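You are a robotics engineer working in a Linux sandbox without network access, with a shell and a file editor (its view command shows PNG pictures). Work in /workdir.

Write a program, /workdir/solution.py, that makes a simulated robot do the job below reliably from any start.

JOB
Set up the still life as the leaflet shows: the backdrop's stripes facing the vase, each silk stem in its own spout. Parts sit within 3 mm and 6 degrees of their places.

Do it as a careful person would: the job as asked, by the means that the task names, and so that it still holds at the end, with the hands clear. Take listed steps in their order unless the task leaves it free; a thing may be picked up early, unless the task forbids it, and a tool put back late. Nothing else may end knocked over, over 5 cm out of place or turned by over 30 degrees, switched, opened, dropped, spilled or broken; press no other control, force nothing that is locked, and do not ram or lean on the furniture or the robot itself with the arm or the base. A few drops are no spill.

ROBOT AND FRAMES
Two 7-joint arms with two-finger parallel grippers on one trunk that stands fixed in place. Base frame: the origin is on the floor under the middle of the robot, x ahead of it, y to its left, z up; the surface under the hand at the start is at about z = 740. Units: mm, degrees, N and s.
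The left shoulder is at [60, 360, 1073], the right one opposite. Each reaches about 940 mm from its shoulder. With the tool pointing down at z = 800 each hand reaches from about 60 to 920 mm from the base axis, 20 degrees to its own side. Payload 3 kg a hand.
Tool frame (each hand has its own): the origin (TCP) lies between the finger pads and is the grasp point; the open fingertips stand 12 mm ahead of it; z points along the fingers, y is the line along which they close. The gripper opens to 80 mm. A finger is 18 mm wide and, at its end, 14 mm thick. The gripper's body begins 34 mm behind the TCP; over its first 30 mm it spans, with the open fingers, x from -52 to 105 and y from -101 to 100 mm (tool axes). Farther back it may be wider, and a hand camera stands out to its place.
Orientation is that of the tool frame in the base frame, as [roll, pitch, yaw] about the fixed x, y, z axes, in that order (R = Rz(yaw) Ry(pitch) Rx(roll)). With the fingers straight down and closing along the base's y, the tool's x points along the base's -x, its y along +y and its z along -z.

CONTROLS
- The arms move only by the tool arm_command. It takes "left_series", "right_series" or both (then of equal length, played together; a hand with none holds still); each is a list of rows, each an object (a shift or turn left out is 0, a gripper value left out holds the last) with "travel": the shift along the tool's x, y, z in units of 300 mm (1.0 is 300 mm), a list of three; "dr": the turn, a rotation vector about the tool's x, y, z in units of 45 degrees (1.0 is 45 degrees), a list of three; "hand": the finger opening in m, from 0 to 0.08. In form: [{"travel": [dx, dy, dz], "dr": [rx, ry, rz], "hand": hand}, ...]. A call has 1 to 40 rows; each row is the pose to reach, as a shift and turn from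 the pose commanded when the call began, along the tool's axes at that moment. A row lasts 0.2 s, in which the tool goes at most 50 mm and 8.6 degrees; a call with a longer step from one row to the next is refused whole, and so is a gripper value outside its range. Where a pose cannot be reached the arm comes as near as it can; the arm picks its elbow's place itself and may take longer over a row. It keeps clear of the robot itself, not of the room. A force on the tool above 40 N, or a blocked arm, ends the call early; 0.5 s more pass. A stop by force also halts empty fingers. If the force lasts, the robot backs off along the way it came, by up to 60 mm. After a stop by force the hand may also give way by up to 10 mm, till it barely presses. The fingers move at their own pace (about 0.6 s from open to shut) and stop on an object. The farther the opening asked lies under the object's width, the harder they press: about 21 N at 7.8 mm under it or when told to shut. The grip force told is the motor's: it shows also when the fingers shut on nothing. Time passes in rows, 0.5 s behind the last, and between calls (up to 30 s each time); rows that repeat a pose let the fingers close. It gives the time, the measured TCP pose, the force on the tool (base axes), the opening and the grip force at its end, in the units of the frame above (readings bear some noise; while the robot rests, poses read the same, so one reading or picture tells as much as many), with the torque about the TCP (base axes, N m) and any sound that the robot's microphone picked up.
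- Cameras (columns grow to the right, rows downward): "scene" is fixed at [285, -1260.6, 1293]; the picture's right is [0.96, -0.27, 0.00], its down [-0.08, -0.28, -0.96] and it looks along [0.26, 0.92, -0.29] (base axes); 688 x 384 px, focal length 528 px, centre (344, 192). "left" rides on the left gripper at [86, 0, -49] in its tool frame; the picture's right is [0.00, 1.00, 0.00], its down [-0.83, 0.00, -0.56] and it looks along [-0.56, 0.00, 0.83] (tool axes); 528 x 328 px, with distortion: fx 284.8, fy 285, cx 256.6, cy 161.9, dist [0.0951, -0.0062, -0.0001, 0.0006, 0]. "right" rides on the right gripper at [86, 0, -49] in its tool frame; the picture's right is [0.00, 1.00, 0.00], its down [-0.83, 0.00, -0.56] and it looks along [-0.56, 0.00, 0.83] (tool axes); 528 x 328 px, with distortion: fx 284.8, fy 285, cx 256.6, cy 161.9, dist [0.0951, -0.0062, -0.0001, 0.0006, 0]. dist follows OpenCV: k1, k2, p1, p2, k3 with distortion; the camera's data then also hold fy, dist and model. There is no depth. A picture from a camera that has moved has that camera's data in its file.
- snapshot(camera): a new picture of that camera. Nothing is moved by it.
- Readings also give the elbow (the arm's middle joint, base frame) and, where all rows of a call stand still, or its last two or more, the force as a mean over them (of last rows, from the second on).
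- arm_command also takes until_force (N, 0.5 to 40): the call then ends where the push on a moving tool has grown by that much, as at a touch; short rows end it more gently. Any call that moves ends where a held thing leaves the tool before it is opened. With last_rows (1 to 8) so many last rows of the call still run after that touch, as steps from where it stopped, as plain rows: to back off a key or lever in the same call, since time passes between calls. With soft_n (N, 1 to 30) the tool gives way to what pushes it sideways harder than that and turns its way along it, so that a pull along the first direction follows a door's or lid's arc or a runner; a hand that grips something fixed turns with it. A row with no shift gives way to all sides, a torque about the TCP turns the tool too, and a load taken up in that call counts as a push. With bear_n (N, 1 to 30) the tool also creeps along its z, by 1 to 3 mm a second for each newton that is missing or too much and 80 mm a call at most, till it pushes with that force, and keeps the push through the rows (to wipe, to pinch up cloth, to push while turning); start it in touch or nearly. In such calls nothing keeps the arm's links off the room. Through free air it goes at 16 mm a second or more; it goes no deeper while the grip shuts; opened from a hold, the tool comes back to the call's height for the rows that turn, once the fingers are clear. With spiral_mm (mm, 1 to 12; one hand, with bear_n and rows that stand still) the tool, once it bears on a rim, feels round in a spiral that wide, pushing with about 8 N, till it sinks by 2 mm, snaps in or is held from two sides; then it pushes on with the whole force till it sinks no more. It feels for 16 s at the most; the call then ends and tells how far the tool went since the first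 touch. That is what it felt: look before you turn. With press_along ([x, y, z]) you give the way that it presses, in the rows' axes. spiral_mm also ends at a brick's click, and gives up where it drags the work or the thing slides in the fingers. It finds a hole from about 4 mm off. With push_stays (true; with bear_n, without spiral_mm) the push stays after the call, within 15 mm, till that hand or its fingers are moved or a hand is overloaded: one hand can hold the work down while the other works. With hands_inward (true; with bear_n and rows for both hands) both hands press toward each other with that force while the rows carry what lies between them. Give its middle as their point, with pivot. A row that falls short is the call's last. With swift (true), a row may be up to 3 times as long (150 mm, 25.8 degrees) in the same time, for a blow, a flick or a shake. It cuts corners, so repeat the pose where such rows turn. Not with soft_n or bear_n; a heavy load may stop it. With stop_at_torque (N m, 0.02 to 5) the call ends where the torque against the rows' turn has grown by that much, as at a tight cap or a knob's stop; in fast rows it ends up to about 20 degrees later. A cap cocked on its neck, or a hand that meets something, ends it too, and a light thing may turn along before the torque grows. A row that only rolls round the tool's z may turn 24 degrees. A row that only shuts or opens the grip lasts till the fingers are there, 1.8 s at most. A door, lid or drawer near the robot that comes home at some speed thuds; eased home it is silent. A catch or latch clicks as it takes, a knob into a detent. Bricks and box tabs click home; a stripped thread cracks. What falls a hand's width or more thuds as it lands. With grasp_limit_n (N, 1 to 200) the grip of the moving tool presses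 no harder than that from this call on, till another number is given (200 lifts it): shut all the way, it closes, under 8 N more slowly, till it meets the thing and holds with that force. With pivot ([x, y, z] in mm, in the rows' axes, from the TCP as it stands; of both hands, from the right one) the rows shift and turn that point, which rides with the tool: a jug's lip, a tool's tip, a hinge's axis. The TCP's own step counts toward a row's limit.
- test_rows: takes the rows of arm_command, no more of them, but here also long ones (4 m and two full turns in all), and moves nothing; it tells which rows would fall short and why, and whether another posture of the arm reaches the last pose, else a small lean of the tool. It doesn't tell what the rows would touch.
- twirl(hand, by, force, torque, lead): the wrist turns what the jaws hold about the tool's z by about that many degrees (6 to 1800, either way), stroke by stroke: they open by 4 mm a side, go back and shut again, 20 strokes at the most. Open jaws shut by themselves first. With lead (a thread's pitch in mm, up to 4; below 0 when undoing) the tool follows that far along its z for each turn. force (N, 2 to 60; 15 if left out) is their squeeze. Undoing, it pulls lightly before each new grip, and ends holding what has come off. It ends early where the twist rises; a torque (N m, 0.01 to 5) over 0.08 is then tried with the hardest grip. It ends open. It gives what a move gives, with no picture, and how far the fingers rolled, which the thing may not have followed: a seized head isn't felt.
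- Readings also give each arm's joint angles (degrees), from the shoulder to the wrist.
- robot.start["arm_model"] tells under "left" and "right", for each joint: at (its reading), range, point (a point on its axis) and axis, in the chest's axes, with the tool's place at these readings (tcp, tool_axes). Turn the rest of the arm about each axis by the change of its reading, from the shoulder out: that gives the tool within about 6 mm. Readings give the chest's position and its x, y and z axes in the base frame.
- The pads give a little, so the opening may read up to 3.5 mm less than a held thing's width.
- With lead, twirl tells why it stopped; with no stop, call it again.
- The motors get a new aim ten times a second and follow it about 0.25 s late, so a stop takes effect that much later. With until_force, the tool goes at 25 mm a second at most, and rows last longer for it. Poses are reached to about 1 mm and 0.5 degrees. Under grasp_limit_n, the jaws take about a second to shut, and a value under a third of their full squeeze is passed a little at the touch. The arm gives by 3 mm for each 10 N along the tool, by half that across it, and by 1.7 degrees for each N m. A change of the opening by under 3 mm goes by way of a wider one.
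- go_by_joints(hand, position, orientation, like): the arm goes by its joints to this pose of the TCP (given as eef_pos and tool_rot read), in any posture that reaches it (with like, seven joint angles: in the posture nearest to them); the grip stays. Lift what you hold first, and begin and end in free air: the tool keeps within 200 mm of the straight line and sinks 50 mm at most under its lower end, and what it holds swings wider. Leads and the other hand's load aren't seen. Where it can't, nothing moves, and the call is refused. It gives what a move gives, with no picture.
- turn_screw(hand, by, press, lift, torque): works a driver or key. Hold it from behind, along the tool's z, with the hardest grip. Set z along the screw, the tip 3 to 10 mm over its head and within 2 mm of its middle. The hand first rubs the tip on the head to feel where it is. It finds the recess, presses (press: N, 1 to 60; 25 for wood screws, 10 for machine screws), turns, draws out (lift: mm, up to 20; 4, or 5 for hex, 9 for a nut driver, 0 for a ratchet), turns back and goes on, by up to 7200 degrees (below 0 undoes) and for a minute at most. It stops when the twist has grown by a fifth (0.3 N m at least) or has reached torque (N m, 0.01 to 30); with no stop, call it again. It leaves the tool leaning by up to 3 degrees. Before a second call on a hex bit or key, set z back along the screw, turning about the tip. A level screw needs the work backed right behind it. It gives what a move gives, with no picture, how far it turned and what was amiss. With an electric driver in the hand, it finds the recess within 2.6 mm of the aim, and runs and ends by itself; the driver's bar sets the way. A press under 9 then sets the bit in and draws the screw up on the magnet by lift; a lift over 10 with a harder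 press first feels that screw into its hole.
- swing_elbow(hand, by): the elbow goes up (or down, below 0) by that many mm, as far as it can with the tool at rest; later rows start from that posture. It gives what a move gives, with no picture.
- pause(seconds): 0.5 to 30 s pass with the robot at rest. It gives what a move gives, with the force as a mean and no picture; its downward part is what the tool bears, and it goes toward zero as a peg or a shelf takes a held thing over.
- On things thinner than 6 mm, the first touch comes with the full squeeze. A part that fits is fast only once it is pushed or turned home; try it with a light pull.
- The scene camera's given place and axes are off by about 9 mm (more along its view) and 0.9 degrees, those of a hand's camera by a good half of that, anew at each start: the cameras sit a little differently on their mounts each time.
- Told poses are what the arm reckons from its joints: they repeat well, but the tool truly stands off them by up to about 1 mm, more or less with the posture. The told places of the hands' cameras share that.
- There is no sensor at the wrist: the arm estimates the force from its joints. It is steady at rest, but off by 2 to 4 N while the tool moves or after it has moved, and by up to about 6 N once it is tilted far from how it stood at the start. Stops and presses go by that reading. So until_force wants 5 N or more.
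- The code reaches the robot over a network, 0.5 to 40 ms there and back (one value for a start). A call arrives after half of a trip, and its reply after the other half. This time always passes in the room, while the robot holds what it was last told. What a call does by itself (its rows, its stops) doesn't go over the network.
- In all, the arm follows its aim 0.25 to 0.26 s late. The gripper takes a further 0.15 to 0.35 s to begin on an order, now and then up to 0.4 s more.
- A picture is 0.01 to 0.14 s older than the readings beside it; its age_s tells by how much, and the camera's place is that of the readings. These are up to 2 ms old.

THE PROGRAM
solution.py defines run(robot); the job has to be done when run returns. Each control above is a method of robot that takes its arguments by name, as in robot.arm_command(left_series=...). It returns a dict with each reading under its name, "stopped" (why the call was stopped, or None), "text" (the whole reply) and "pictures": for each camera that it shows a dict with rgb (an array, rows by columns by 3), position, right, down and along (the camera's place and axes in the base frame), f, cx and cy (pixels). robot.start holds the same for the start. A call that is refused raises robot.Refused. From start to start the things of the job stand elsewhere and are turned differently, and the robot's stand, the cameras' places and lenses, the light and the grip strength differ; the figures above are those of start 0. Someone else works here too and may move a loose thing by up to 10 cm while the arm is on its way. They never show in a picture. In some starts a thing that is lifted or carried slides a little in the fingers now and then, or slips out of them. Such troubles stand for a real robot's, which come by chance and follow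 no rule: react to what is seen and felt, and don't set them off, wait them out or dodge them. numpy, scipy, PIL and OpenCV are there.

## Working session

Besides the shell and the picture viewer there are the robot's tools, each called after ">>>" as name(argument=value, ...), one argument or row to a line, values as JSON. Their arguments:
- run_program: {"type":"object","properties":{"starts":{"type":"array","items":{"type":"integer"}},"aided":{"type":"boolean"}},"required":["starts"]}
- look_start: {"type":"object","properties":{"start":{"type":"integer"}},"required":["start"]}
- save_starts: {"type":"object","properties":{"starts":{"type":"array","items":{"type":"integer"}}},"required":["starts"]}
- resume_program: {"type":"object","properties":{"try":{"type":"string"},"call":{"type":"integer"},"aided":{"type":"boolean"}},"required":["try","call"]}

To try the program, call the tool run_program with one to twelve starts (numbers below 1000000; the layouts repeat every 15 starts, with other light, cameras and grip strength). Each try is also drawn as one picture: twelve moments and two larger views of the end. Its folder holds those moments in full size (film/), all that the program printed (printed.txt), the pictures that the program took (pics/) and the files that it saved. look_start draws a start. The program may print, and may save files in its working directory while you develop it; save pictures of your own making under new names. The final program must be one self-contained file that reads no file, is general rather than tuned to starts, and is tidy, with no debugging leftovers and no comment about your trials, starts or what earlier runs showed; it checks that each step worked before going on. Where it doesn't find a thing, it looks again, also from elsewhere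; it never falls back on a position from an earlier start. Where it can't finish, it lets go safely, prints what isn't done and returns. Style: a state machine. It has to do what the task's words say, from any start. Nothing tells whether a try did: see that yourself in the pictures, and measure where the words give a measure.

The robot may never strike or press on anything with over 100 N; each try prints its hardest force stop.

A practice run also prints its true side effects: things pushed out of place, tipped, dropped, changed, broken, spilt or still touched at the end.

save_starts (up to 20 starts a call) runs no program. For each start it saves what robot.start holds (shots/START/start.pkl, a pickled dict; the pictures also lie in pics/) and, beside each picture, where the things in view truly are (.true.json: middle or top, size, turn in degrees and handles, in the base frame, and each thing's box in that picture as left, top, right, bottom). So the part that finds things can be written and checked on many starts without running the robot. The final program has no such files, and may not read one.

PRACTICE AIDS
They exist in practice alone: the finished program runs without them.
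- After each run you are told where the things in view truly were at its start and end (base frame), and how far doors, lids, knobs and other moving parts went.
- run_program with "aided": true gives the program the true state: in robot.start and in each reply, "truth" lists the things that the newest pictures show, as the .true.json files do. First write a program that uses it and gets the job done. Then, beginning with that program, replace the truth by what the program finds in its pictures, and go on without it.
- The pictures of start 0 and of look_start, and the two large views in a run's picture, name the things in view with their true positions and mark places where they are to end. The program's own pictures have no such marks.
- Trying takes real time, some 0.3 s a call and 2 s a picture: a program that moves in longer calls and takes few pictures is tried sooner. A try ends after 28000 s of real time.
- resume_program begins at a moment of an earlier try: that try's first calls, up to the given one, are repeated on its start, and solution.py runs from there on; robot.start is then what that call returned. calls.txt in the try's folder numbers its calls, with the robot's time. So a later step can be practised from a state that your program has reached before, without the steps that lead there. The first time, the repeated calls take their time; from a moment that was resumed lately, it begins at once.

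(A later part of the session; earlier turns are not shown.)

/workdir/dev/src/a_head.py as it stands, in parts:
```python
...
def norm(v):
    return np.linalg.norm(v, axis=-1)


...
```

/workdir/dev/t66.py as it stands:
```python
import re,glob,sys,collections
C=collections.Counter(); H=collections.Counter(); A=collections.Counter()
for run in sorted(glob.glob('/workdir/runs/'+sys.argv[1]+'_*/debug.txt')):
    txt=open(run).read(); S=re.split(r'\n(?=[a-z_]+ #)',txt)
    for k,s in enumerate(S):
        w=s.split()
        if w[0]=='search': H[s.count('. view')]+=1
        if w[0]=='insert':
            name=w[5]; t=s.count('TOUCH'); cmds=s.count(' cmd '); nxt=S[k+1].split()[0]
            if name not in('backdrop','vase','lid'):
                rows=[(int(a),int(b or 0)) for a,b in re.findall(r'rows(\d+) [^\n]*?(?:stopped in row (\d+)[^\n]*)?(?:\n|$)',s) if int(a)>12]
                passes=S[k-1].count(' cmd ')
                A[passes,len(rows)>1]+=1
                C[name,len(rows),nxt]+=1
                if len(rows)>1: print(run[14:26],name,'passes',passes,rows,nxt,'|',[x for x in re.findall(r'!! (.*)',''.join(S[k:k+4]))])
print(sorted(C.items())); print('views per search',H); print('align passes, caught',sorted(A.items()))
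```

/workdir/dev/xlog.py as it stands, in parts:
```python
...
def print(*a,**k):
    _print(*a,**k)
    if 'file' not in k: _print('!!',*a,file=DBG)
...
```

```bash
cd /workdir/dev; sed -n 140,440p src/b_arm.py
```

```text
def block(T, low, high, rounding=0.0):
    """An obstacle: a box in the frame T, grown all round by rounding."""
    low, high = np.array(low, float), np.array(high, float)
    return T @ pose((low + high) / 2), (high - low) / 2, rounding


class Space:
    """What an arm has to keep clear of: blocks, and balls for the other arm."""

    def __init__(self, blocks, others=NOTHING):
        self.blocks, self.others = list(blocks), others
        self.axes = np.concatenate([b[0][:3, :3] for b in blocks], axis=1).astype(np.float32)
        self.offsets = np.concatenate([b[0][:3, 3] @ b[0][:3, :3] for b in blocks]).astype(np.float32)
        self.halves = np.concatenate([b[1] for b in blocks]).astype(np.float32)
        self.rounding = np.array([b[2] for b in blocks], np.float32)

    def distance(self, points, spare=0.0):
        """From each point to the nearest thing; the other arm counts as spare mm nearer."""
        flat = points.reshape(-1, 3).astype(np.float32)
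        d = np.abs(flat @ self.axes - self.offsets) - self.halves
        x, y, z = d[:, 0::3], d[:, 1::3], d[:, 2::3]
        outside = np.sqrt(np.maximum(x, 0) ** 2 + np.maximum(y, 0) ** 2 + np.maximum(z, 0) ** 2)
        d = (outside + np.minimum(np.maximum(np.maximum(x, y), z), 0) - self.rounding).min(1)
        if len(self.others):
            d = np.minimum(d, (cdist(flat, self.others[:, :3]) - self.others[:, 3]).min(1) - spare)
        return d.reshape(points.shape[:-1])

    def around(self, points, reach):
        """The same without the blocks that are far from all these points."""
        low, high = points.min(0), points.max(0)
        near = [b for b in self.blocks
                if norm(np.maximum(abs(apply(inv(b[0]), (low + high) / 2)) - b[1], 0)) < reach + norm(high - low) / 2 + b[2]]
        return Space(near or self.blocks, self.others)

    def hand_room(self, poses, hand):
        poses, rooms = np.reshape(poses, (-1, 4, 4)), []
        for some in np.array_split(poses, len(poses) * len(hand) // 8000 + 1):
            points = hand[:, :3] @ some[:, :3, :3].transpose(0, 2, 1) + some[:, None, :3, 3]
            rooms.append((self.distance(points, 15) - hand[:, 3]).min(1))
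        return np.concatenate(rooms)

    def hidden(self, eyes, targets, short=25):
        """For each eye, the share of the targets with something in between."""
        eyes, which = np.unique(np.round(eyes), axis=0, return_inverse=True)
        shares = []
        for eye in eyes:
            ends = targets + unit(eye - targets) * short
            points = ends + np.linspace(0, 1, 40)[:, None, None] ** 1.5 * (eye - ends)
            shares.append(np.mean(self.distance(points).min(0) < 2.5))
        return np.array(shares)[which.ravel()]


class Arm:
    """One arm with its hand and camera: its readings, its planning and its moves."""

    WEIGHTS = np.array([1.5, 1.5, 1.2, 1.2, 0.7, 0.7, 0.4])

    def __init__(self, robot, name, readings):
        self.robot, self.name, self.readings = robot, name, readings
        chest = pose(readings["chest position"], np.array(readings["chest axes"]).T)
        self.chain = Chain(robot.start["arm_model"][name], chest)
        self.mount, self.white = np.eye(4), np.ones(3)
        self.load, self.force = NOTHING, FULL_FORCE
        self.settled, self.aim, self.home = True, self.T, self.q
        self.random = np.random.default_rng(0)

    @property
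    def T(self):
        R = Rotation.from_euler("xyz", self.readings[self.name + "_tool_rot"], degrees=True).as_matrix()
        return pose(self.readings[self.name + "_eef_pos"], R)

    @property
    def q(self):
        return np.array(self.readings[self.name + "_joint angles"])

    @property
    def opening(self):
        return self.readings[self.name + "_opening"]

    @property
    def hand(self):
        return hand_balls(self.opening, self.load)

    def body(self, q=None, hand=None):
        """Balls round the whole arm."""
        hand = self.hand if hand is None else hand
        p, R, links = self.chain.place(np.array([self.q if q is None else q]))
        return np.r_[np.c_[links[0], Chain.BALLS[:, 4]], np.c_[hand[:, :3] @ R[0].T + p[0], hand[:, 3]]]

    def link_room(self, q, space):
        """How far the links keep from the room, and the hand with its load from its own arm."""
        p, R, links = self.chain.place(q)
        radii = Chain.BALLS[:, 4]
        room = (space.distance(links[:, 5:], 15) - radii[5:]).min(1)
        tips = np.r_[[(0, 85, -75), (0, -85, -75), (93, 0, -66), (0, 0, 0)], self.load[::len(self.load) // 12 + 1, :3]]
        tips = tips @ R.transpose(0, 2, 1) + p[:, None]
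        own = norm(tips[:, :, None] - links[:, None, :16]) - radii[:16] - 35
        wrist = norm(links[:, 15:, None] - links[:, None, :6]) - radii[:6] - 70
        return np.minimum(room, np.minimum(own.min((1, 2)), wrist.min((1, 2))))

    def room(self, q, space, hand):
        p, R, _ = self.chain.place(q)
        points = hand[:, :3] @ R.transpose(0, 2, 1) + p[:, None]
        return np.minimum(self.link_room(q, space), (space.distance(points, 15) - hand[:, 3]).min(1))

    def posture(self, poses, space, near=None, margin=6, key=0):
        """The best postures for going through these poses in straight lines, and their cost. key: the tightest pose."""
        q = self.chain.postures(poses[key])
        if not len(q):
            return None
        near = self.q if near is None else near
        room = self.link_room(q, space)
        wrist_line = np.maximum(0, 14 - abs(q[:, 5])) * np.maximum(0, 1 - abs(abs(q[:, 4]) - 90) / 40)
        cost = (0.25 * norm((q - near) * self.WEIGHTS) + 2.5 * np.maximum(0, 25 - self.chain.slack(q))
                + np.maximum(0, 50 - room) + 4 * np.maximum(0, 16 - room) + 0.15 * abs(q[:, 2]) + 0.1 * abs(q[:, 0])
                + 2 * wrist_line)
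        tried = []
        for k in np.argsort(cost):
            if room[k] < margin or any(norm(q[k] - other) < 25 for other in tried):
                continue
            tried.append(q[k])
            before, after = self.trace(q[k], poses[key::-1]), self.trace(q[k], poses[key:])
            if before is not None and after is not None:
                path = np.r_[before[:0:-1], after]
                if self.link_room(path, space).min() > min(room[k], max(margin, 12)) - 3:
                    return path, cost[k] + 2 * max(0, 15 - self.chain.slack(path).min())
            if len(tried) > 3:
                break
        return None

    def trace(self, q, poses):
        path = [q]
        for A, B in zip(poses, poses[1:]):
            distance, turned = gap(A, B)
            for s in np.linspace(0, 1, int(max(distance / 40, turned / 12)) + 2)[1:]:
                q = self.chain.follow(path[-1], between(A, B, s))
                if q is None or abs(q - path[-1]).max() > 28:
                    return None
                path.append(q)

    def route(self, goal, space, bounds=None):
        """Postures to go through by the joints, as far from everything as can be found.

        bounds: two corners of a box in which the load is to stay, if it can.
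        """
        hand, start = self.hand, self.q
        ends = np.array([start, goal])
        tight = self.room(ends, space, hand)

        def load_at(q):
            p, R, _ = self.chain.place(q)
            return R @ self.load[:, :3].mean(0) + p

        def free(a, b, margin):
            q = np.linspace(a, b, int(norm((b - a) * self.WEIGHTS) / 2.5) + 2)
            if bounded and not (abs(load_at(q) - (box.max(0) + box.min(0)) / 2) < np.ptp(box, axis=0) / 2 + 15).all():
                return False
            away = norm((q[:, None] - ends) * self.WEIGHTS)
            need = np.minimum(margin, (tight - 3 + 0.8 * away).min(1))
            return all((self.room(q[k::4], space, hand) > need[k::4]).all() for k in range(min(4, len(q))))

        attempts = [(35, 120, False), (22, 400, False), (12, 700, False)]
        if bounds is not None:
            box, attempts = np.r_[bounds, load_at(ends)], [(35, 120, True), (22, 400, True)] + attempts[1:]
        for margin, tries, bounded in attempts:
            path = ends if free(start, goal, margin) else self.grow(ends, lambda a, b: free(a, b, margin), tries)
            if path is not None:
                short = [0]
                while short[-1] < len(path) - 1:
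                    later = range(len(path) - 1, short[-1], -1)
                    short.append(next(k for k in later if k == short[-1] + 1 or free(path[short[-1]], path[k], margin)))
                return [path[k] for k in short[1:]]
        return None

    def grow(self, ends, free, tries):
        """Grows a tree of free joint moves from either end till the two meet."""
        trees = [[(end, None)] for end in ends]
        for tree in trees:
            T = self.chain.tool_at(tree[0][0])
            for by in (70 * Z, 140 * Z - 30 * X, 240 * Z - 70 * X, -80 * T[:3, 2], 60 * Z - 140 * T[:3, 2]):
                path = self.trace(tree[0][0], [T, shifted(T, by)])
                if path is not None and free(path[0], path[-1]):
                    tree.append((path[-1], 0))
        pairs = sorted(itertools.product(*(range(len(tree)) for tree in trees)), key=sum)[1:]
        low, high = self.chain.limits.T + [[8], [-8]]
        for k in range(tries):
            if pairs:
                meeting = pairs.pop(0)
            else:
                one, other = trees[k % 2], trees[1 - k % 2]
                aim = ends[0] + self.random.random() * (ends[1] - ends[0]) + self.random.normal(0, 15 + k / 12, 7)
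                aim = np.clip(aim, np.maximum(low, [-999, -999, -999, 42, -999, -999, -999]), high)
                parent = np.argmin([norm((q - aim) * self.WEIGHTS) for q, _ in one])
                step = aim - one[parent][0]
                q = one[parent][0] + step * min(1, 45 / norm(step * self.WEIGHTS))
                if not free(one[parent][0], q):
                    continue
                one.append((q, parent))
                meeting = (len(one) - 1, np.argmin([norm((x - q) * self.WEIGHTS) for x, _ in other]))[::1 - 2 * (k % 2)]
            if free(trees[0][meeting[0]][0], trees[1][meeting[1]][0]):
                halves = [[], []]
                for half, tree, node in zip(halves, trees, meeting):
                    while node is not None:
                        half.append(tree[node][0])
                        node = tree[node][1]
                return halves[0][::-1] + halves[1]
        return None

    def note(self, reply):
        self.readings.update({k: v for k, v in reply.items() if k != "pictures"})
        return reply.get("stopped")

    def travel(self, route, T):
        """Goes through free air along a route that ends at the pose T.

        A load goes in short swings, since on long ones the robot may choose a way of its own.
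        """
        stops = []
        for a, b in zip([self.q] + route, route):
            count = int(abs(b - a).max() // 45) + 1 if len(self.load) else 1
            stops += list(np.linspace(a, b, count + 1)[1:])
        for q in stops[:-1]:
            self.swing(q, self.chain.tool_at(q))
        self.swing(route[-1], T)

    def swing(self, q, T, splits=3):
        start = self.q
        if abs(q - start).max() < 0.3:
            return
        try:
            orientation = Rotation.from_matrix(T[:3, :3]).as_euler("xyz", degrees=True)
            stopped = self.note(self.robot.go_by_joints(
                hand=self.name, position=T[:3, 3].tolist(), orientation=orientation.tolist(), like=q.tolist()))
        except self.robot.Refused as why:
            if not splits:
                raise Barred(f"the {self.name} arm refuses a move: {why}")
            middle = (start + q) / 2
            self.swing(middle, self.chain.tool_at(middle), splits - 1)
            return self.swing(q, T, splits - 1)
        self.settled, self.aim = False, self.T if stopped else T
        if stopped or gap(self.T, T)[0] > 10:
            raise Trouble(f"the {self.name} arm was stopped on its way: {stopped}")

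    def slide(self, *poses, speed=100, opening=None, hold=0, **options):
        """Moves the tool through poses in straight lines; returns why it was stopped, if it was."""
        path = []
        for A, B in zip((self.aim,) + poses, poses):
            distance, turned = gap(A, B)
            count = int(np.ceil(max(distance / (0.2 * speed), turned / min(7.5, 0.06 * speed), 1)))
            path += [between(A, B, (k + 1) / count) for k in range(count)]
        while len(path) + hold > 40:
            path = path[::-2][::-1]
        rows = [{"travel": (T[:3, 3] / 300).tolist(), "dr": (rotvec(T) / 45).tolist()}
                for T in inv(self.aim) @ np.array(path + path[-1:] * hold)]
        if opening is not None:
            rows[0]["hand"] = float(np.clip(opening, 0, 80)) / 1000
        stopped = self.note(self.robot.arm_command(**{self.name + "_series": rows}, **options))
        if stopped and "on the row's line" in stopped:
            passed = [between(A, B, s) for A, B in zip([self.aim] + path, path) for s in np.linspace(0, 1, 9)]
            self.aim = min(passed, key=lambda T: norm(T[:3, 3] - self.T[:3, 3]))
        else:
            self.aim = self.T if stopped else poses[-1]
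        self.settled = hold >= 3 and not stopped
        return stopped

    def aiming_at(self, T):
        """The pose to ask for so that the tool, which hangs a little askew, comes to T."""
        return pose(T[:3, 3], (self.aim @ inv(self.T) @ T)[:3, :3])

    def grip(self, opening, force=None):
        """Sets the fingers and, if it is given, their greatest force from now on; returns what they read."""
        options = {} if force in (None, self.force) else {"grasp_limit_n": force}
        self.force = force or self.force
        self.slide(self.aim, opening=opening, hold=4 if self.force == FULL_FORCE else 9, **options)
        return self.opening

    def wait(self, seconds):
        self.note(self.robot.pause(seconds=seconds))
        self.settled = True

    def settle(self):
        if not self.settled:
            self.wait(0.5)

    def look(self, blocks, spheres):
        """A picture from the hand at rest, without what these things and its own fingers cover."""
        self.settle()
        view = View(self.robot.snapshot(camera=self.name)["pictures"][self.name], self.mount, self.white)
        view.cover(blocks)
        for side in (1, -1):
            for low, high in (((-10, -1, -7), (10, 16, 13)), ((-11, 4, -40), (11, 28, -5))):
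                view.open_to[view.hull(apply(self.T, (corners(low, high) + Y * self.opening / 2) * [1, side, 1]), 4)] = 0
        return view.behind(spheres)
```

```bash
cd /workdir/dev; ./lg 038_start418 'align #602' 45 170; cat > t69.py <<'E'
import re,glob,sys,pickle,numpy as np
np.set_printoptions(suppress=True,precision=1,linewidth=200)
# shift of the tip between the first and later measures in align
D=[]
for run in sorted(glob.glob('/workdir/runs/'+sys.argv[1]+'_*/debug.txt')):
    txt=open(run).read(); S=re.split(r'\n(?=[a-z_]+ #)',txt)
    for k,s in enumerate(S):
        if s.split()[0]=='insert':
            name=s.split()[5]
            if name in('backdrop','vase','lid'): continue
            # holds
            a=S[k-1]; passes=a.split(' cmd ')[1:]
            ds=[]
            for p in passes:
                f=re.findall(r'fit#\d+ (?:%s|rod) v\S.*? d\[(.*?)\] r\[(.*?)\] \[(.*?)\]'%name,p)
                if f: ds.append(np.array(f[0][0].split(),float))
            caught=len([1 for a_,b in re.findall(r'rows(\d+) [^\n]*?(?:stopped in row (\d+)[^\n]*)?(?:\n|$)',s) if int(a_)>12])
            tot=np.linalg.norm(np.sum(ds,0)[:2]); D.append((tot,caught,run[14:26],name,ds))
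D.sort(key=lambda x:-x[0])
for d in D[:25]: print(f'{d[0]:.1f}',*d[1:])
print(len(D),np.quantile([d[0] for d in D],[.5,.8,.9,.95]))
print([(round(d[0],1),d[1]) for d in D if d[1]>1])
E
python3 t69.py '03[458]'
```

```text
align #602 t897 r1305 cpu66 
 . view 137 right az30 el10 eye [-199. -45. 175.]
 . view 138 right az70 el23 eye [-90. -123. 208.]
 . view 139 left az-68 el26 eye [-38. 158. 269.]
 . fit#154 lid v[137, 138, 139] sh0.82 met[163, 91, 5] d[1. -0.6 -0.] r[-0. -0. -0.7] [-22.2 0.9 80.5] z[-0. 0. 1.] y[-0.03 1. -0.]
 . fit#155 fern v[137, 138] sh0.67 met[151, 87] d[1.9 -2.1 0.9] r[-0.1 -0.2 1.] [-23.6 62.2 147.1] z[-0.03 0.59 0.81] y[-0.05 0.81 -0.59]
 . fit#156 fern v[137, 138] sh0.66 met[149, 85] d[0.1 -0. 2.4] r[0. -0.1 -0.1] [-23.5 62.2 147.1] z[-0.03 0.59 0.81] y[-0.05 0.81 -0.59]
 . MOVED silk daisy [-23.6 43. 168.] 125.0 -> [-21.6 42. 168.] 125.0 21
 . #612 cmd left rows10 op3.6 F[0.9, 1.8, 3.9] 
 . view 140 right az70 el23 eye [-90. -123. 208.]
 . view 141 left az-69 el26 eye [-36. 145. 247.]
 . fit#158 lid v[140, 141] sh0.70 met[84, 5] d[0. -0. 0.] r[0. 0. -0.] [-22.2 0.9 80.5] z[-0. 0. 1.] y[-0.03 1. -0.]
 . fit#159 fern v[140, 137] sh0.61 met[81, 150] d[-0.6 -0.3 2.] r[-0.6 1.4 0.5] [-23.5 48.8 127.2] z[0.01 0.6 0.8] y[-0.03 0.8 -0.6]
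 . fit#160 fern v[140, 137] sh0.52 met[86, 103] d[-0.6 -0.2 -3.] r[0.1 0.1 1.7] [-24.1 43.9 121.] z[0.01 0.6 0.8] y[-0.06 0.8 -0.6]
 . #615 cmd left rows5 op3.6 F[0.1, 2.5, 2.5] 
 . view 142 right az70 el23 eye [-90. -123. 208.]
 . view 143 left az-68 el26 eye [-39. 142. 247.]
 . fit#162 lid v[142, 143] sh0.67 met[83, 3] d[0. -0. 0.] r[0. 0. 0.] [-22.2 0.9 80.5] z[-0. 0. 1.] y[-0.03 1. -0.]
 . fit#163 fern v[142, 137] sh0.54 met[76, 126] d[-0. -0.2 -0.6] r[-0.2 0.1 -3.8] [-23.9 47.5 125.2] z[-0.01 0.59 0.81] y[0.05 0.81 -0.59]
 . fit#164 fern v[142, 137] sh0.49 met[61, 109] d[-0.1 0.2 -2.9] r[0.7 -0.2 1.8] [-24. 43.5 119.4] z[-0.01 0.58 0.82] y[0.02 0.82 -0.58]
 . #618 cmd left rows5 op3.6 F[-1.7, 1.4, 3.5] 
 . view 144 right az70 el23 eye [-90. -123. 208.]
 . view 145 left az-67 el26 eye [-40. 147. 253.]
 . fit#166 lid v[144, 145] sh0.69 met[85, 2] d[0. -0. 0.] r[0. 0. 0.] [-22.2 0.9 80.5] z[-0. 0. 1.] y[-0.03 1. -0.]
 . fit#167 fern v[144, 137] sh0.51 met[85, 94] d[-0.7 -0.8 1.] r[-1.6 1.1 3.2] [-24.1 48. 126.8] z[0. 0.61 0.79] y[-0.08 0.79 -0.61]
 . fit#168 fern v[144, 137] sh0.54 met[91, 102] d[-0.2 -0.3 -0.8] r[-0.2 0.2 0.5] [-24.3 47.7 127.] z[0.01 0.61 0.79] y[-0.09 0.79 -0.61]
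 . MOVED silk daisy [-21.6 42. 168.] 125.0 -> [-20.6 41. 168.] 125.0 21
 . #621 cmd left rows6 op3.6 F[1.5, 0.7, 2.1] 
 . view 146 right az70 el23 eye [-90. -124. 208.]
 . view 147 left az-65 el27 eye [-45. 143. 254.]
 . fit#170 lid v[146, 147] sh0.65 met[85, 11] d[-0. -0. -0.] r[0. 0. -0.] [-22.2 0.9 80.5] z[-0. 0. 1.] y[-0.03 1. -0.]
 . fit#171 fern v[146, 137] sh0.51 met[82, 98] d[-0.1 -0.3 0.1] r[-0.2 0.3 3.4] [-23.1 47.6 125.9] z[-0.02 0.59 0.81] y[-0.08 0.8 -0.59]
 . fit#172 fern v[146, 137] sh0.52 met[86, 97] d[-0.2 -0.2 0.8] r[-0.1 0.1 0.4] [-23.3 47.4 126.] z[-0.02 0.59 0.8] y[-0.09 0.8 -0.59]
insert #623 t919 r1348 cpu70 fern left seat c96 o11 hold[-5.6 2.8 68.8] z[0.55 -0.73 -0.41]
 . MOVED silk rose [-25.6 -2. 166.] 4.0 -> [-24.6 -1. 166.] 3.0 4
 . MOVED silk leaf sprig [-19.6 -75. 159.] -95.0 -> [-20.6 -74. 158.] -95.0 40
 . #624 cmd left rows23 op3.6 F[-0.4, 1.8, 3.3] STOP row 8 (left hand): TOUCH 
 . MOVED silk daisy [-20.6 41. 168.] 125.0 -> [-19.6 42. 168.] 125.0 21
 . #625 cmd left rows5 op3.4 F[0.7, 1.1, 1.5] 
 . MOVED silk leaf sprig [-20.6 -74. 158.] -95.0 -> [-21.6 -75. 158.] -96.0 40
 . #626 cmd left rows22 op3.6 F[0.4, 0.6, 3.0] STOP row 7 (left hand): TOUCH 
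 . #627 cmd left rows4 op3.6 F[-1.3, 1.2, 3.6] 
 . MOVED silk rose [-24.6 -1. 166.] 3.0 -> [-24.6 1. 166.] 2.0 3
 . #628 cmd left rows22 op3.6 F[0.5, 0.3, 3.3] STOP row 7 (left hand): TOUCH 
 . MOVED silk daisy [-19.6 42. 168.] 125.0 -> [-20.6 41. 168.] 124.0 22
4.6 1 035_start303 daisy [array([1.5, 4.7, 0.5]), array([-0.1, -0.3,  0. ])]
3.6 1 038_start414 daisy [array([-1.1, -3.5, -0.6]), array([-0.1,  0.1,  0.3])]
3.3 1 038_start416 poppy [array([ 2.4, -2.3, -0.4]), array([-0. ,  0.1, -0.2])]
3.1 1 038_start413 rose [array([0.2, 3.1, 0.9]), array([-0.1,  0. , -0.3])]
3.0 1 038_start407 poppy [array([ 1.4, -2.5, -1.1]), array([ 0.2, -0. , -0.2])]
2.9 1 035_start313 daisy [array([ 0.5,  1.5, -1.1]), array([1.9, 0.3, 0.2]), array([-0. , -0.2,  0.2])]
2.8 1 035_start306 poppy [array([ 0. ,  2.3, -1.3]), array([-1.4,  0.1,  0.3])]
2.5 1 038_start413 daisy [array([0.4, 2.3, 0.5]), array([ 0.1,  0.2, -0.1])]
2.4 4 035_start313 poppy [array([ 1.9,  0.8, -2.5]), array([ 0.2,  0.4, -0.1])]
2.4 1 035_start301 poppy [array([ 1.7, -1.9, -1.4]), array([-0.1,  0.1, -0.7])]
2.3 1 038_start416 rose [array([-0.7, -1.8,  0.4]), array([-0.7,  0. ,  0.1])]
2.2 1 035_start301 rose [array([-0. ,  2.3,  0.5]), array([ 0. , -0.1, -0.1])]
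2.1 5 038_start418 fern [array([-0.6, -0.3,  2. ]), array([-0. , -0.2, -0.6]), array([-0.7, -0.8,  1. ]), array([-0.1, -0.3,  0.1])]
2.0 1 038_start413 poppy [array([ 1.1, -2. , -0.4]), array([-0.1,  0.3, -0.1])]
2.0 1 038_start408 daisy [array([-0.7, -1.8, -1.1]), array([-0.1,  0. ,  0. ])]
1.9 1 035_start307 daisy [array([-0.6, -1.6, -1. ]), array([-0.1, -0.2, -0.2])]
1.9 1 038_start408 fern [array([-0.1, -1.9, -0.2])]
1.8 1 034_start399 rose [array([-0.3, -1.5, -0.4]), array([-1. ,  0.2, -0.3])]
1.8 1 035_start310 poppy [array([-1.2, -1.1, -1.3]), array([ 0.1, -0.3, -0.2])]
1.8 1 038_start419 sprig [array([-1.3,  1.1, -0.4]), array([ 0. ,  0.1, -0.4])]
1.7 1 038_start429 rose [array([-0.3, -1.7, -0.4]), array([-0.1, -0. , -0.2])]
1.7 1 038_start432 rose [array([ 0.3,  1.5, -0.1]), array([ 0. ,  0.2, -0. ])]
1.7 1 038_start407 sprig [array([-1.8,  0.7, -0.6]), array([ 0.2, -0.1, -0.3])]
1.7 1 038_start412 daisy [array([ 0.5,  1.4, -1.6]), array([0.1, 0.2, 0. ])]
1.7 1 035_start302 daisy [array([-1.5,  0.6, -0.9]), array([-0.1, -0.1, -0. ])]
146 [0.8 1.5 2.  2.5]
[(np.float64(2.4), 4), (np.float64(2.1), 5), (np.float64(0.8), 2), (np.float64(0.7), 4), (np.float64(0.7), 5), (np.float64(0.4), 5), (np.float64(0.2), 5), (np.float64(0.2), 3)]
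```

```bash
cd /workdir/dev; cat > t70.py <<'E'
import re,glob,sys,pickle,numpy as np
np.set_printoptions(suppress=True,precision=2,linewidth=200)
D=[]
for run in sorted(glob.glob('/workdir/runs/'+sys.argv[1]+'_*/debug.txt')):
    txt=open(run).read(); S=re.split(r'\n(?=[a-z_]+ #)',txt)
    for k,s in enumerate(S):
        if s.split()[0]=='insert':
            name=s.split()[5]
            if name in('backdrop','vase','lid'): continue
            a=S[k-1]; passes=a.split(' cmd ')
            M=[]
            for p in passes:
                f=re.findall(r'fit#\d+ (?:%s) v\[(.*?)\] sh(\S+) met\[(.*?)\]'%name,p)
                best={}
                for v,sh,m in f:
                    for vv,mm in zip(eval('['+v+']'),eval('['+m+']')): best[vv]=max(best.get(vv,0),mm)
                M.append(best)
            v0=list(M[0])[0]
            ratio=[m.get(v0,0)/max(M[0][v0],1) for m in M[1:]]
            caught=len([1 for a_,b in re.findall(r'rows(\d+) [^\n]*?(?:stopped in row (\d+)[^\n]*)?(?:\n|$)',s) if int(a_)>12])
            az=re.findall(r'view \d+ \w+ az(\S+) el(\S+)',a)[:2]
            D.append((ratio[-1],caught,run[14:26],name,[list(m.values()) for m in M],az))
D.sort(key=lambda x:x[0])
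for d in D[:16]: print(f'{d[0]:.2f}',*d[1:])
print(len(D),np.quantile([d[0] for d in D],[.05,.1,.2,.5]))
for d in D:
    if d[1]>1: print(f'{d[0]:.2f}',*d[1:])
E
python3 t70.py '03[458]'
```

```text
0.28 1 035_start310 rose [[18, 49], [49, 9, 7], [48, 8, 5]] [('-70', '10'), ('0', '-35')]
0.61 1 034_start354 poppy [[57, 40], [47, 35]] [('-60', '10'), ('-30', '10')]
0.65 5 038_start418 fern [[151, 87], [86, 150], [76, 126], [91, 102], [86, 98]] [('30', '10'), ('70', '23')]
0.71 1 034_start354 rose [[56, 36], [36, 32, 40]] [('70', '10'), ('30', '10')]
0.75 1 035_start305 sprig [[55, 86], [97, 41]] [('-40', '22'), ('10', '10')]
0.77 1 038_start429 rose [[35, 29], [22, 44, 29], [19, 34, 27]] [('70', '10'), ('30', '10')]
0.79 1 038_start417 rose [[70, 47], [55, 59, 51], [62, 59, 55]] [('69', '10'), ('30', '11')]
0.81 1 038_start414 poppy [[52, 43], [46, 53, 52], [44, 52, 42]] [('-60', '10'), ('-30', '10')]
0.81 1 038_start414 fern [[37, 49], [29, 30]] [('-80', '10'), ('-70', '22')]
0.81 1 034_start327 rose [[64, 37], [56, 60, 52]] [('-60', '11'), ('-30', '10')]
0.82 1 035_start306 sprig [[119, 56], [62, 97], [60, 97]] [('-31', '9'), ('-69', '22')]
0.84 1 035_start301 rose [[38, 49], [48, 54, 32], [50, 53, 32]] [('-40', '10'), ('-80', '22')]
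0.84 4 035_start313 poppy [[19, 31], [19, 16], [20, 16]] [('70', '10'), ('50', '10')]
0.85 1 038_start416 fern [[155, 32], [70, 131]] [('30', '10'), ('71', '38')]
0.85 1 038_start416 poppy [[60, 31], [26, 51, 72], [48, 51, 51]] [('-60', '10'), ('-20', '11')]
0.86 1 034_start354 daisy [[84, 59], [50, 94], [45, 72]] [('70', '10'), ('20', '10')]
146 [0.81 0.85 0.92 0.98]
0.65 5 038_start418 fern [[151, 87], [86, 150], [76, 126], [91, 102], [86, 98]] [('30', '10'), ('70', '23')]
0.84 4 035_start313 poppy [[19, 31], [19, 16], [20, 16]] [('70', '10'), ('50', '10')]
0.94 4 034_start327 poppy [[35, 59], [67, 33]] [('51', '10'), ('81', '10')]
0.95 2 034_start399 fern [[44, 49], [72, 39], [73, 42]] [('50', '10'), ('70', '38')]
0.98 3 038_start416 sprig [[126, 60], [79, 123]] [('-19', '10'), ('-71', '22')]
1.00 5 034_start289 poppy [[50, 32], [25, 50]] [('70', '10'), ('50', '10')]
1.00 5 034_start369 rose [[40, 33], [40, 40]] [('60', '10'), ('20', '10')]
1.05 5 035_start300 fern [[108, 42], [60, 113]] [('30', '10'), ('70', '38')]
```

```bash
cd /workdir/dev; python3 t66.py '03[458]' | cut -c1-260; ./lq 034_start289 'insert.*poppy' 22 150;  ./lq 034_start369 'insert.*rose' 22 150
```

```text
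034_start289 poppy passes 1 [(22, 8), (22, 8), (22, 7), (22, 8), (22, 8)] recover | ['insert: the poppy does not go inrecover #482 t736 r800 cpu60 ']
034_start327 poppy passes 1 [(22, 9), (22, 7), (22, 8), (22, 0)] leave | []
034_start369 rose passes 1 [(23, 9), (22, 7), (22, 8), (22, 7), (22, 0)] leave | []
034_start399 fern passes 2 [(22, 17), (22, 0)] leave | []
035_start300 fern passes 1 [(22, 7), (22, 7), (22, 7), (22, 7), (22, 7)] recover | ['insert: the fern does not go inrecover #512 t776 r884 cpu58 ']
035_start313 poppy passes 2 [(22, 7), (22, 7), (22, 8), (22, 0)] leave | []
038_start416 sprig passes 1 [(22, 7), (22, 7), (22, 0)] leave | []
038_start418 fern passes 4 [(23, 8), (22, 7), (22, 7), (22, 5), (22, 0)] leave | ['the fern is not where it should besearch #670 t995 r1443 cpu73 ']
[(('daisy', 1, 'leave'), 29), (('fern', 1, 'leave'), 26), (('fern', 2, 'leave'), 1), (('fern', 5, 'leave'), 1), (('fern', 5, 'recover'), 1), (('poppy', 1, 'leave'), 27), (('poppy', 4, 'leave'), 2), (('poppy', 5, 'recover'), 1), (('rose', 1, 'leave'), 28), (('r
views per search Counter({9: 116, 0: 64, 8: 9})
align passes, caught [((1, False), 79), ((1, True), 5), ((2, False), 56), ((2, True), 2), ((3, False), 3), ((4, True), 1)]
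insert #473 poppy left seat c239 o11 hold[-9.8 -1.6 71.6] z[1. -0. 0.03]
 . #474 cmd left rows22 op4.0 F[-1.6, -0.7, 0.9] STOP row 8 (left hand): TOUCH 
 . #475 cmd left rows5 op4.0 F[-0.9, -0.9, 0.7] 
 . #476 cmd left rows22 op4.0 F[-1.3, -0.8, 2.3] STOP row 8 (left hand): TOUCH 
 . #477 cmd left rows5 op4.0 F[-1.6, -0.8, 0.8] 
 . #478 cmd left rows22 op4.0 F[-0.7, -1.5, 1.6] STOP row 7 (left hand): TOUCH 
 . #479 cmd left rows4 op4.0 F[-1.3, -0.6, 1.0] 
 . #480 cmd left rows22 op4.0 F[-1.4, -1.6, 2.6] STOP row 8 (left hand): TOUCH 
 . #481 cmd left rows5 op4.0 F[-1.9, -1.1, 0.6] 
 . #482 cmd left rows22 op4.0 F[-0.9, -0.3, 2.5] STOP row 8 (left hand): TOUCH 
!! insert: the poppy does not go in
recover #482 
 . #483 cmd left rows7 op4.0 F[-0.9, -1.1, 0.8] 
examine #483 
 . #485 swing left to [-152. -55. 220.] err0 extra+0.1 op4.0 
carry #487 poppy left seat c239 o11 hold[-8.1 0.1 71.3] z[1. -0. 0.05]
 . #488 swing left to [-22. -58. 224.] err1 extra+0.4 op4.0 
align #488 
 . #499 cmd left rows10 op4.0 F[-1.0, -0.5, 2.8] 
insert #501 poppy left seat c239 o11 hold[-9.3 -0.5 70.5] z[1. -0. 0.03]
 . #502 cmd left rows23 op4.0 F[-2.0, -0.2, 4.2] 
leave #502 
insert #338 rose left seat c209 o11 hold[-5.8 3.3 75.] z[0.98 -0. -0.17]
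 . #339 cmd left rows23 op3.8 F[0.8, 2.0, 4.1] STOP row 9 (left hand): TOUCH 
 . #340 cmd left rows5 op3.8 F[0.7, 0.0, 2.3] 
 . #341 cmd left rows22 op3.8 F[1.5, 1.8, 3.1] STOP row 7 (left hand): TOUCH 
 . #342 cmd left rows5 op3.8 F[2.1, 1.0, 2.3] 
 . #343 cmd left rows22 op3.8 F[2.2, -0.5, 2.2] STOP row 8 (left hand): TOUCH 
 . #344 cmd left rows5 op3.8 F[1.9, 1.2, -0.2] 
 . #345 cmd left rows22 op3.8 F[0.8, 1.5, 4.0] STOP row 7 (left hand): TOUCH 
 . #346 cmd left rows5 op3.8 F[-0.4, 0.4, 1.8] 
 . MOVED five spout lid [-21.5 -1.7 103.] 89.0 -> [-19.5 -0.7 103.] 90.0 1
 . #347 cmd left rows22 op3.8 F[-0.1, 0.7, 5.0] 
leave #347 
 . #348 cmd left rows3 op3.8 F[-0.1, 0.9, 5.9] 
 . MOVED five spout lid [-19.5 -0.7 103.] 90.0 -> [-21.5 -1.7 103.] 90.0 0
 . #349 cmd left rows5 op10.8 F[1.9, 2.5, 2.6] 
 . #350 cmd left rows5 op10.8 F[1.6, 1.8, 2.6] 
check #350 
choose #361 
 . place rose [-20.9 -2.2 97.6] z[0.03 0.03 1.] y[0.23 0.97 -0.03] SEATED [0.9 2.4]
 . true silk rose [-18.5 -0.7 166.] 100.0 3
inspect_part #361 daisy left seat c104 o11 hold[-4.9 0. 72.9] z[0.98 0. -0.17]
fetch #368 daisy left seat c104 o11 hold[-4.9 0. 72.9] z[0.98 0. -0.17]
```

```bash
cd /workdir/dev; cat t68.py; python3 t68.py '03[458]' | cut -c1-200 | head -70
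```

```text
import re,glob,sys
for run in sorted(glob.glob('/workdir/runs/'+sys.argv[1]+'_*/debug.txt')):
    txt=open(run).read(); S=re.split(r'\n(?=[a-z_]+ #)',txt); name=None; line=''
    for k,s in enumerate(S):
        w=s.split()
        if w[0]=='inspect_part': name=w[5]
        if name in('fern','sprig') and w[0] in('grasp','leave'):
            ys=re.findall(r'T\[.*?\] yaw(\S+) B\[.*?\] yaw(\S+)',s); f=lambda a:int(float(a)%180-90)
            if w[0]=='grasp': line+=f' | {name[0]} g'+' '.join(f'{f(a):+d}/{f(b):+d}' for a,b in ys[1:])
            else: line+=' L'+' '.join(f'{f(a):+d}' for a,b in ys)+f' b{f(ys[0][1]):+d}'
    print(run[23:26],line)
289  | s g+0/+1 +0/+1 +0/+1 L+1 +4 +4 b-1 | s g+4/+5 +4/+5 L-1 -1 -1 b-1 | f g+0/-1 +0/-1 +0/-1 L-2 -2 -2 b-1
327  | s g+0/+0 +0/+0 -1/+0 L-3 -3 -3 b-2 | f g+0/+0 +0/+0 +0/+1 L-2 -3 -3 b-2
354  | f g+0/+3 +0/+2 +1/+3 | s g+0/+1 +0/+1 +0/+1 L+0 +0 +0 b+1 | f g+66/+66 +67/+67 +66/+66 L-5 -6 -6 b+0
369  | f g+0/+2 +0/+2 +0/+2 | s g+0/+2 +0/+2 +0/+1 L-1 -1 -1 b+1 | f g+69/+69 +70/+70 +69/+69 L-8 -8 -8 b+1 | f g-8/-8 -7/-8 L+1 +1 +1 b+1
384  | f g+0/+0 +1/+0 +0/-1
399  | f g+0/+2 -1/+2 -1/+1 | s g+0/+1 -1/+1 -1/+1 L-1 +0 +0 b+1 | f g+71/+71 +71/+71 +71/+71 +71/+71 L-5 -4 -4 b+0
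300  | s g+0/+1 +0/+1 +0/+1 L-2 -2 -2 b+0 | f g+0/-1 +0/-1 +0/-1 L+1 +2 +2 b-1
301  | s g+0/+1 +2/+1 +2/+1 L+0 +0 +0 b+0 | f g+0/-1 +2/-1 +2/+0 L-2 -2 -2 b-1
302  | s g+0/+2 -1/+2 -1/+2 L-4 -4 -4 b-1 | f g+0/-2 +1/-2 +1/-2 L+2 +2 +2 b-2
303  | s g+0/+3 +0/+3 +0/+2 | s g-10/-9 -10/-9 -10/-10 L-11 -11 -11 b+2 | f g+0/-1 +0/-1 +0/+0 L+6 +7 +7 b+2 | s g-11/-8 -10/-8 L+0 +0 +0 b+2
305  | s g+0/+2 -1/+2 -1/+2 L-2 -2 -2 b+1 | f g+0/-1 +0/-1 +0/-1 L+1 +1 +1 b+1
306  | s g+0/+2 +0/+2 -1/+2 L+1 +1 +1 b+1 | f g+0/+0 +0/+0 +0/-1 L+3 +3 +3 b+0
307  | s g-3/-2 -3/-2 -4/-2 | s g-59/-59 -59/-59 -59/-59 L+14 +14 +14 b+3 | f g+0/-1 +0/-1 +0/-1 L+5 +5 +5 b+3 | s g+18/+15 +18/+15 L+7 +7 +7 b+4
308  | s g+0/+2 +0/+2 +0/+2 L-2 -2 -2 b+0 | f g+0/-1 +0/-1 +1/-1 L+3 +3 +3 b-1
310  | s g+0/+2 +0/+2 -1/+1 L+3 +5 +6 b+1 | f g+0/-1 +0/-1 +0/-1 L+2 +2 +2 b+1
311  | s g+0/+2 +0/+2 +0/+2 L-2 -2 -2 b+1 | f g+0/-1 +0/-1 +1/-1 L+3 +3 +3 b+1
313  | s g+0/+1 +0/+1 +0/+2 L+3 +3 +3 b+1 | f g+0/-1 +1/-1 +1/-1 L+3 +4 +4 b+1
314  | s g+0/+2 +0/+2 -1/+2 L+2 +4 +2 b+0 | f g+0/+0 +0/+0 +0/+0 L-1 -1 -1 b-1
407  | s g+0/+2 +0/+2 +0/+2 L-3 -2 -2 b+0 | f g+0/-1 +1/-1 +1/-1 L+3 +3 +3 b+0
408  | s g+0/+2 +0/+2 +0/+2 L+0 +0 +0 b+2 | f g+0/-1 +0/+0 +0/-1 L+2 +2 +2 b+1
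410  | s g+0/+2 +0/+2 -1/+1 L-3 -3 -3 b+0 | f g+0/-1 +0/-1 +0/-1 L+2 +2 +2 b+0
412  | s g-3/-1 -3/-1 -3/-1 | s g-9/-9 -9/-9 -9/-9 L-11 -10 -10 b+2 | s g-10/-12 -9/-12 L+5 +5 +5 b+2 | f g+0/-2 +0/-2 +0/-1 L+3 +3 +3 b+1 | s g+8/+4 +8/+3 L+6 +8 +8 b+2
413  | s g+0/+2 +0/+2 +0/+2 L-2 -2 -2 b+1 | f g+0/+0 +0/+0 +0/+0 L+1 +0 +0 b+1
414  | f g+0/+1 +0/+1 +0/+1 | s g+0/+2 +0/+2 +0/+2 L-7 -7 -7 b+1 | s g-7/-6 -7/-6 L-1 -1 -1 b+1 | f g+77/+77 +77/+77 +77/+77 L+3 +4 +4 b+0
416  | s g+0/+2 +0/+2 +0/+2 L-2 -2 -2 b+0 | f g+0/-1 +1/-1 +2/-1 L+8 +8 +8 b+1
417  | f g+0/+2 +0/+2 +0/+1 | s g+0/+2 +0/+2 +0/+2 L-3 -3 -3 b+0
418  | s g+0/+2 +2/+2 +2/+2 | s g-13/-13 -13/-13 -13/-13 L-7 -5 -5 b+2 | f g+0/-1 +1/-1 +1/-1 L+0 -39 -39 b+2
419  | s g+0/+1 +0/+1 +0/+1 L-1 -1 -1 b+1 | f g+0/-1 +0/-1 +0/-1 L+3 +4 +4 b+0
429  | f g+0/+1 +0/+1 +0/+1 | s g+0/+2 -1/+2 -1/+1 L-3 -3 -3 b+1 | f g+75/+75 +75/+75 +75/+75 L+4 +4 +4 b+1
432  | s g+0/+2 +0/+2 -1/+1 L+0 +0 +0 b+2 | f g+0/-1 +0/-2 +0/-1 L+1 -1 -1 b+1
```

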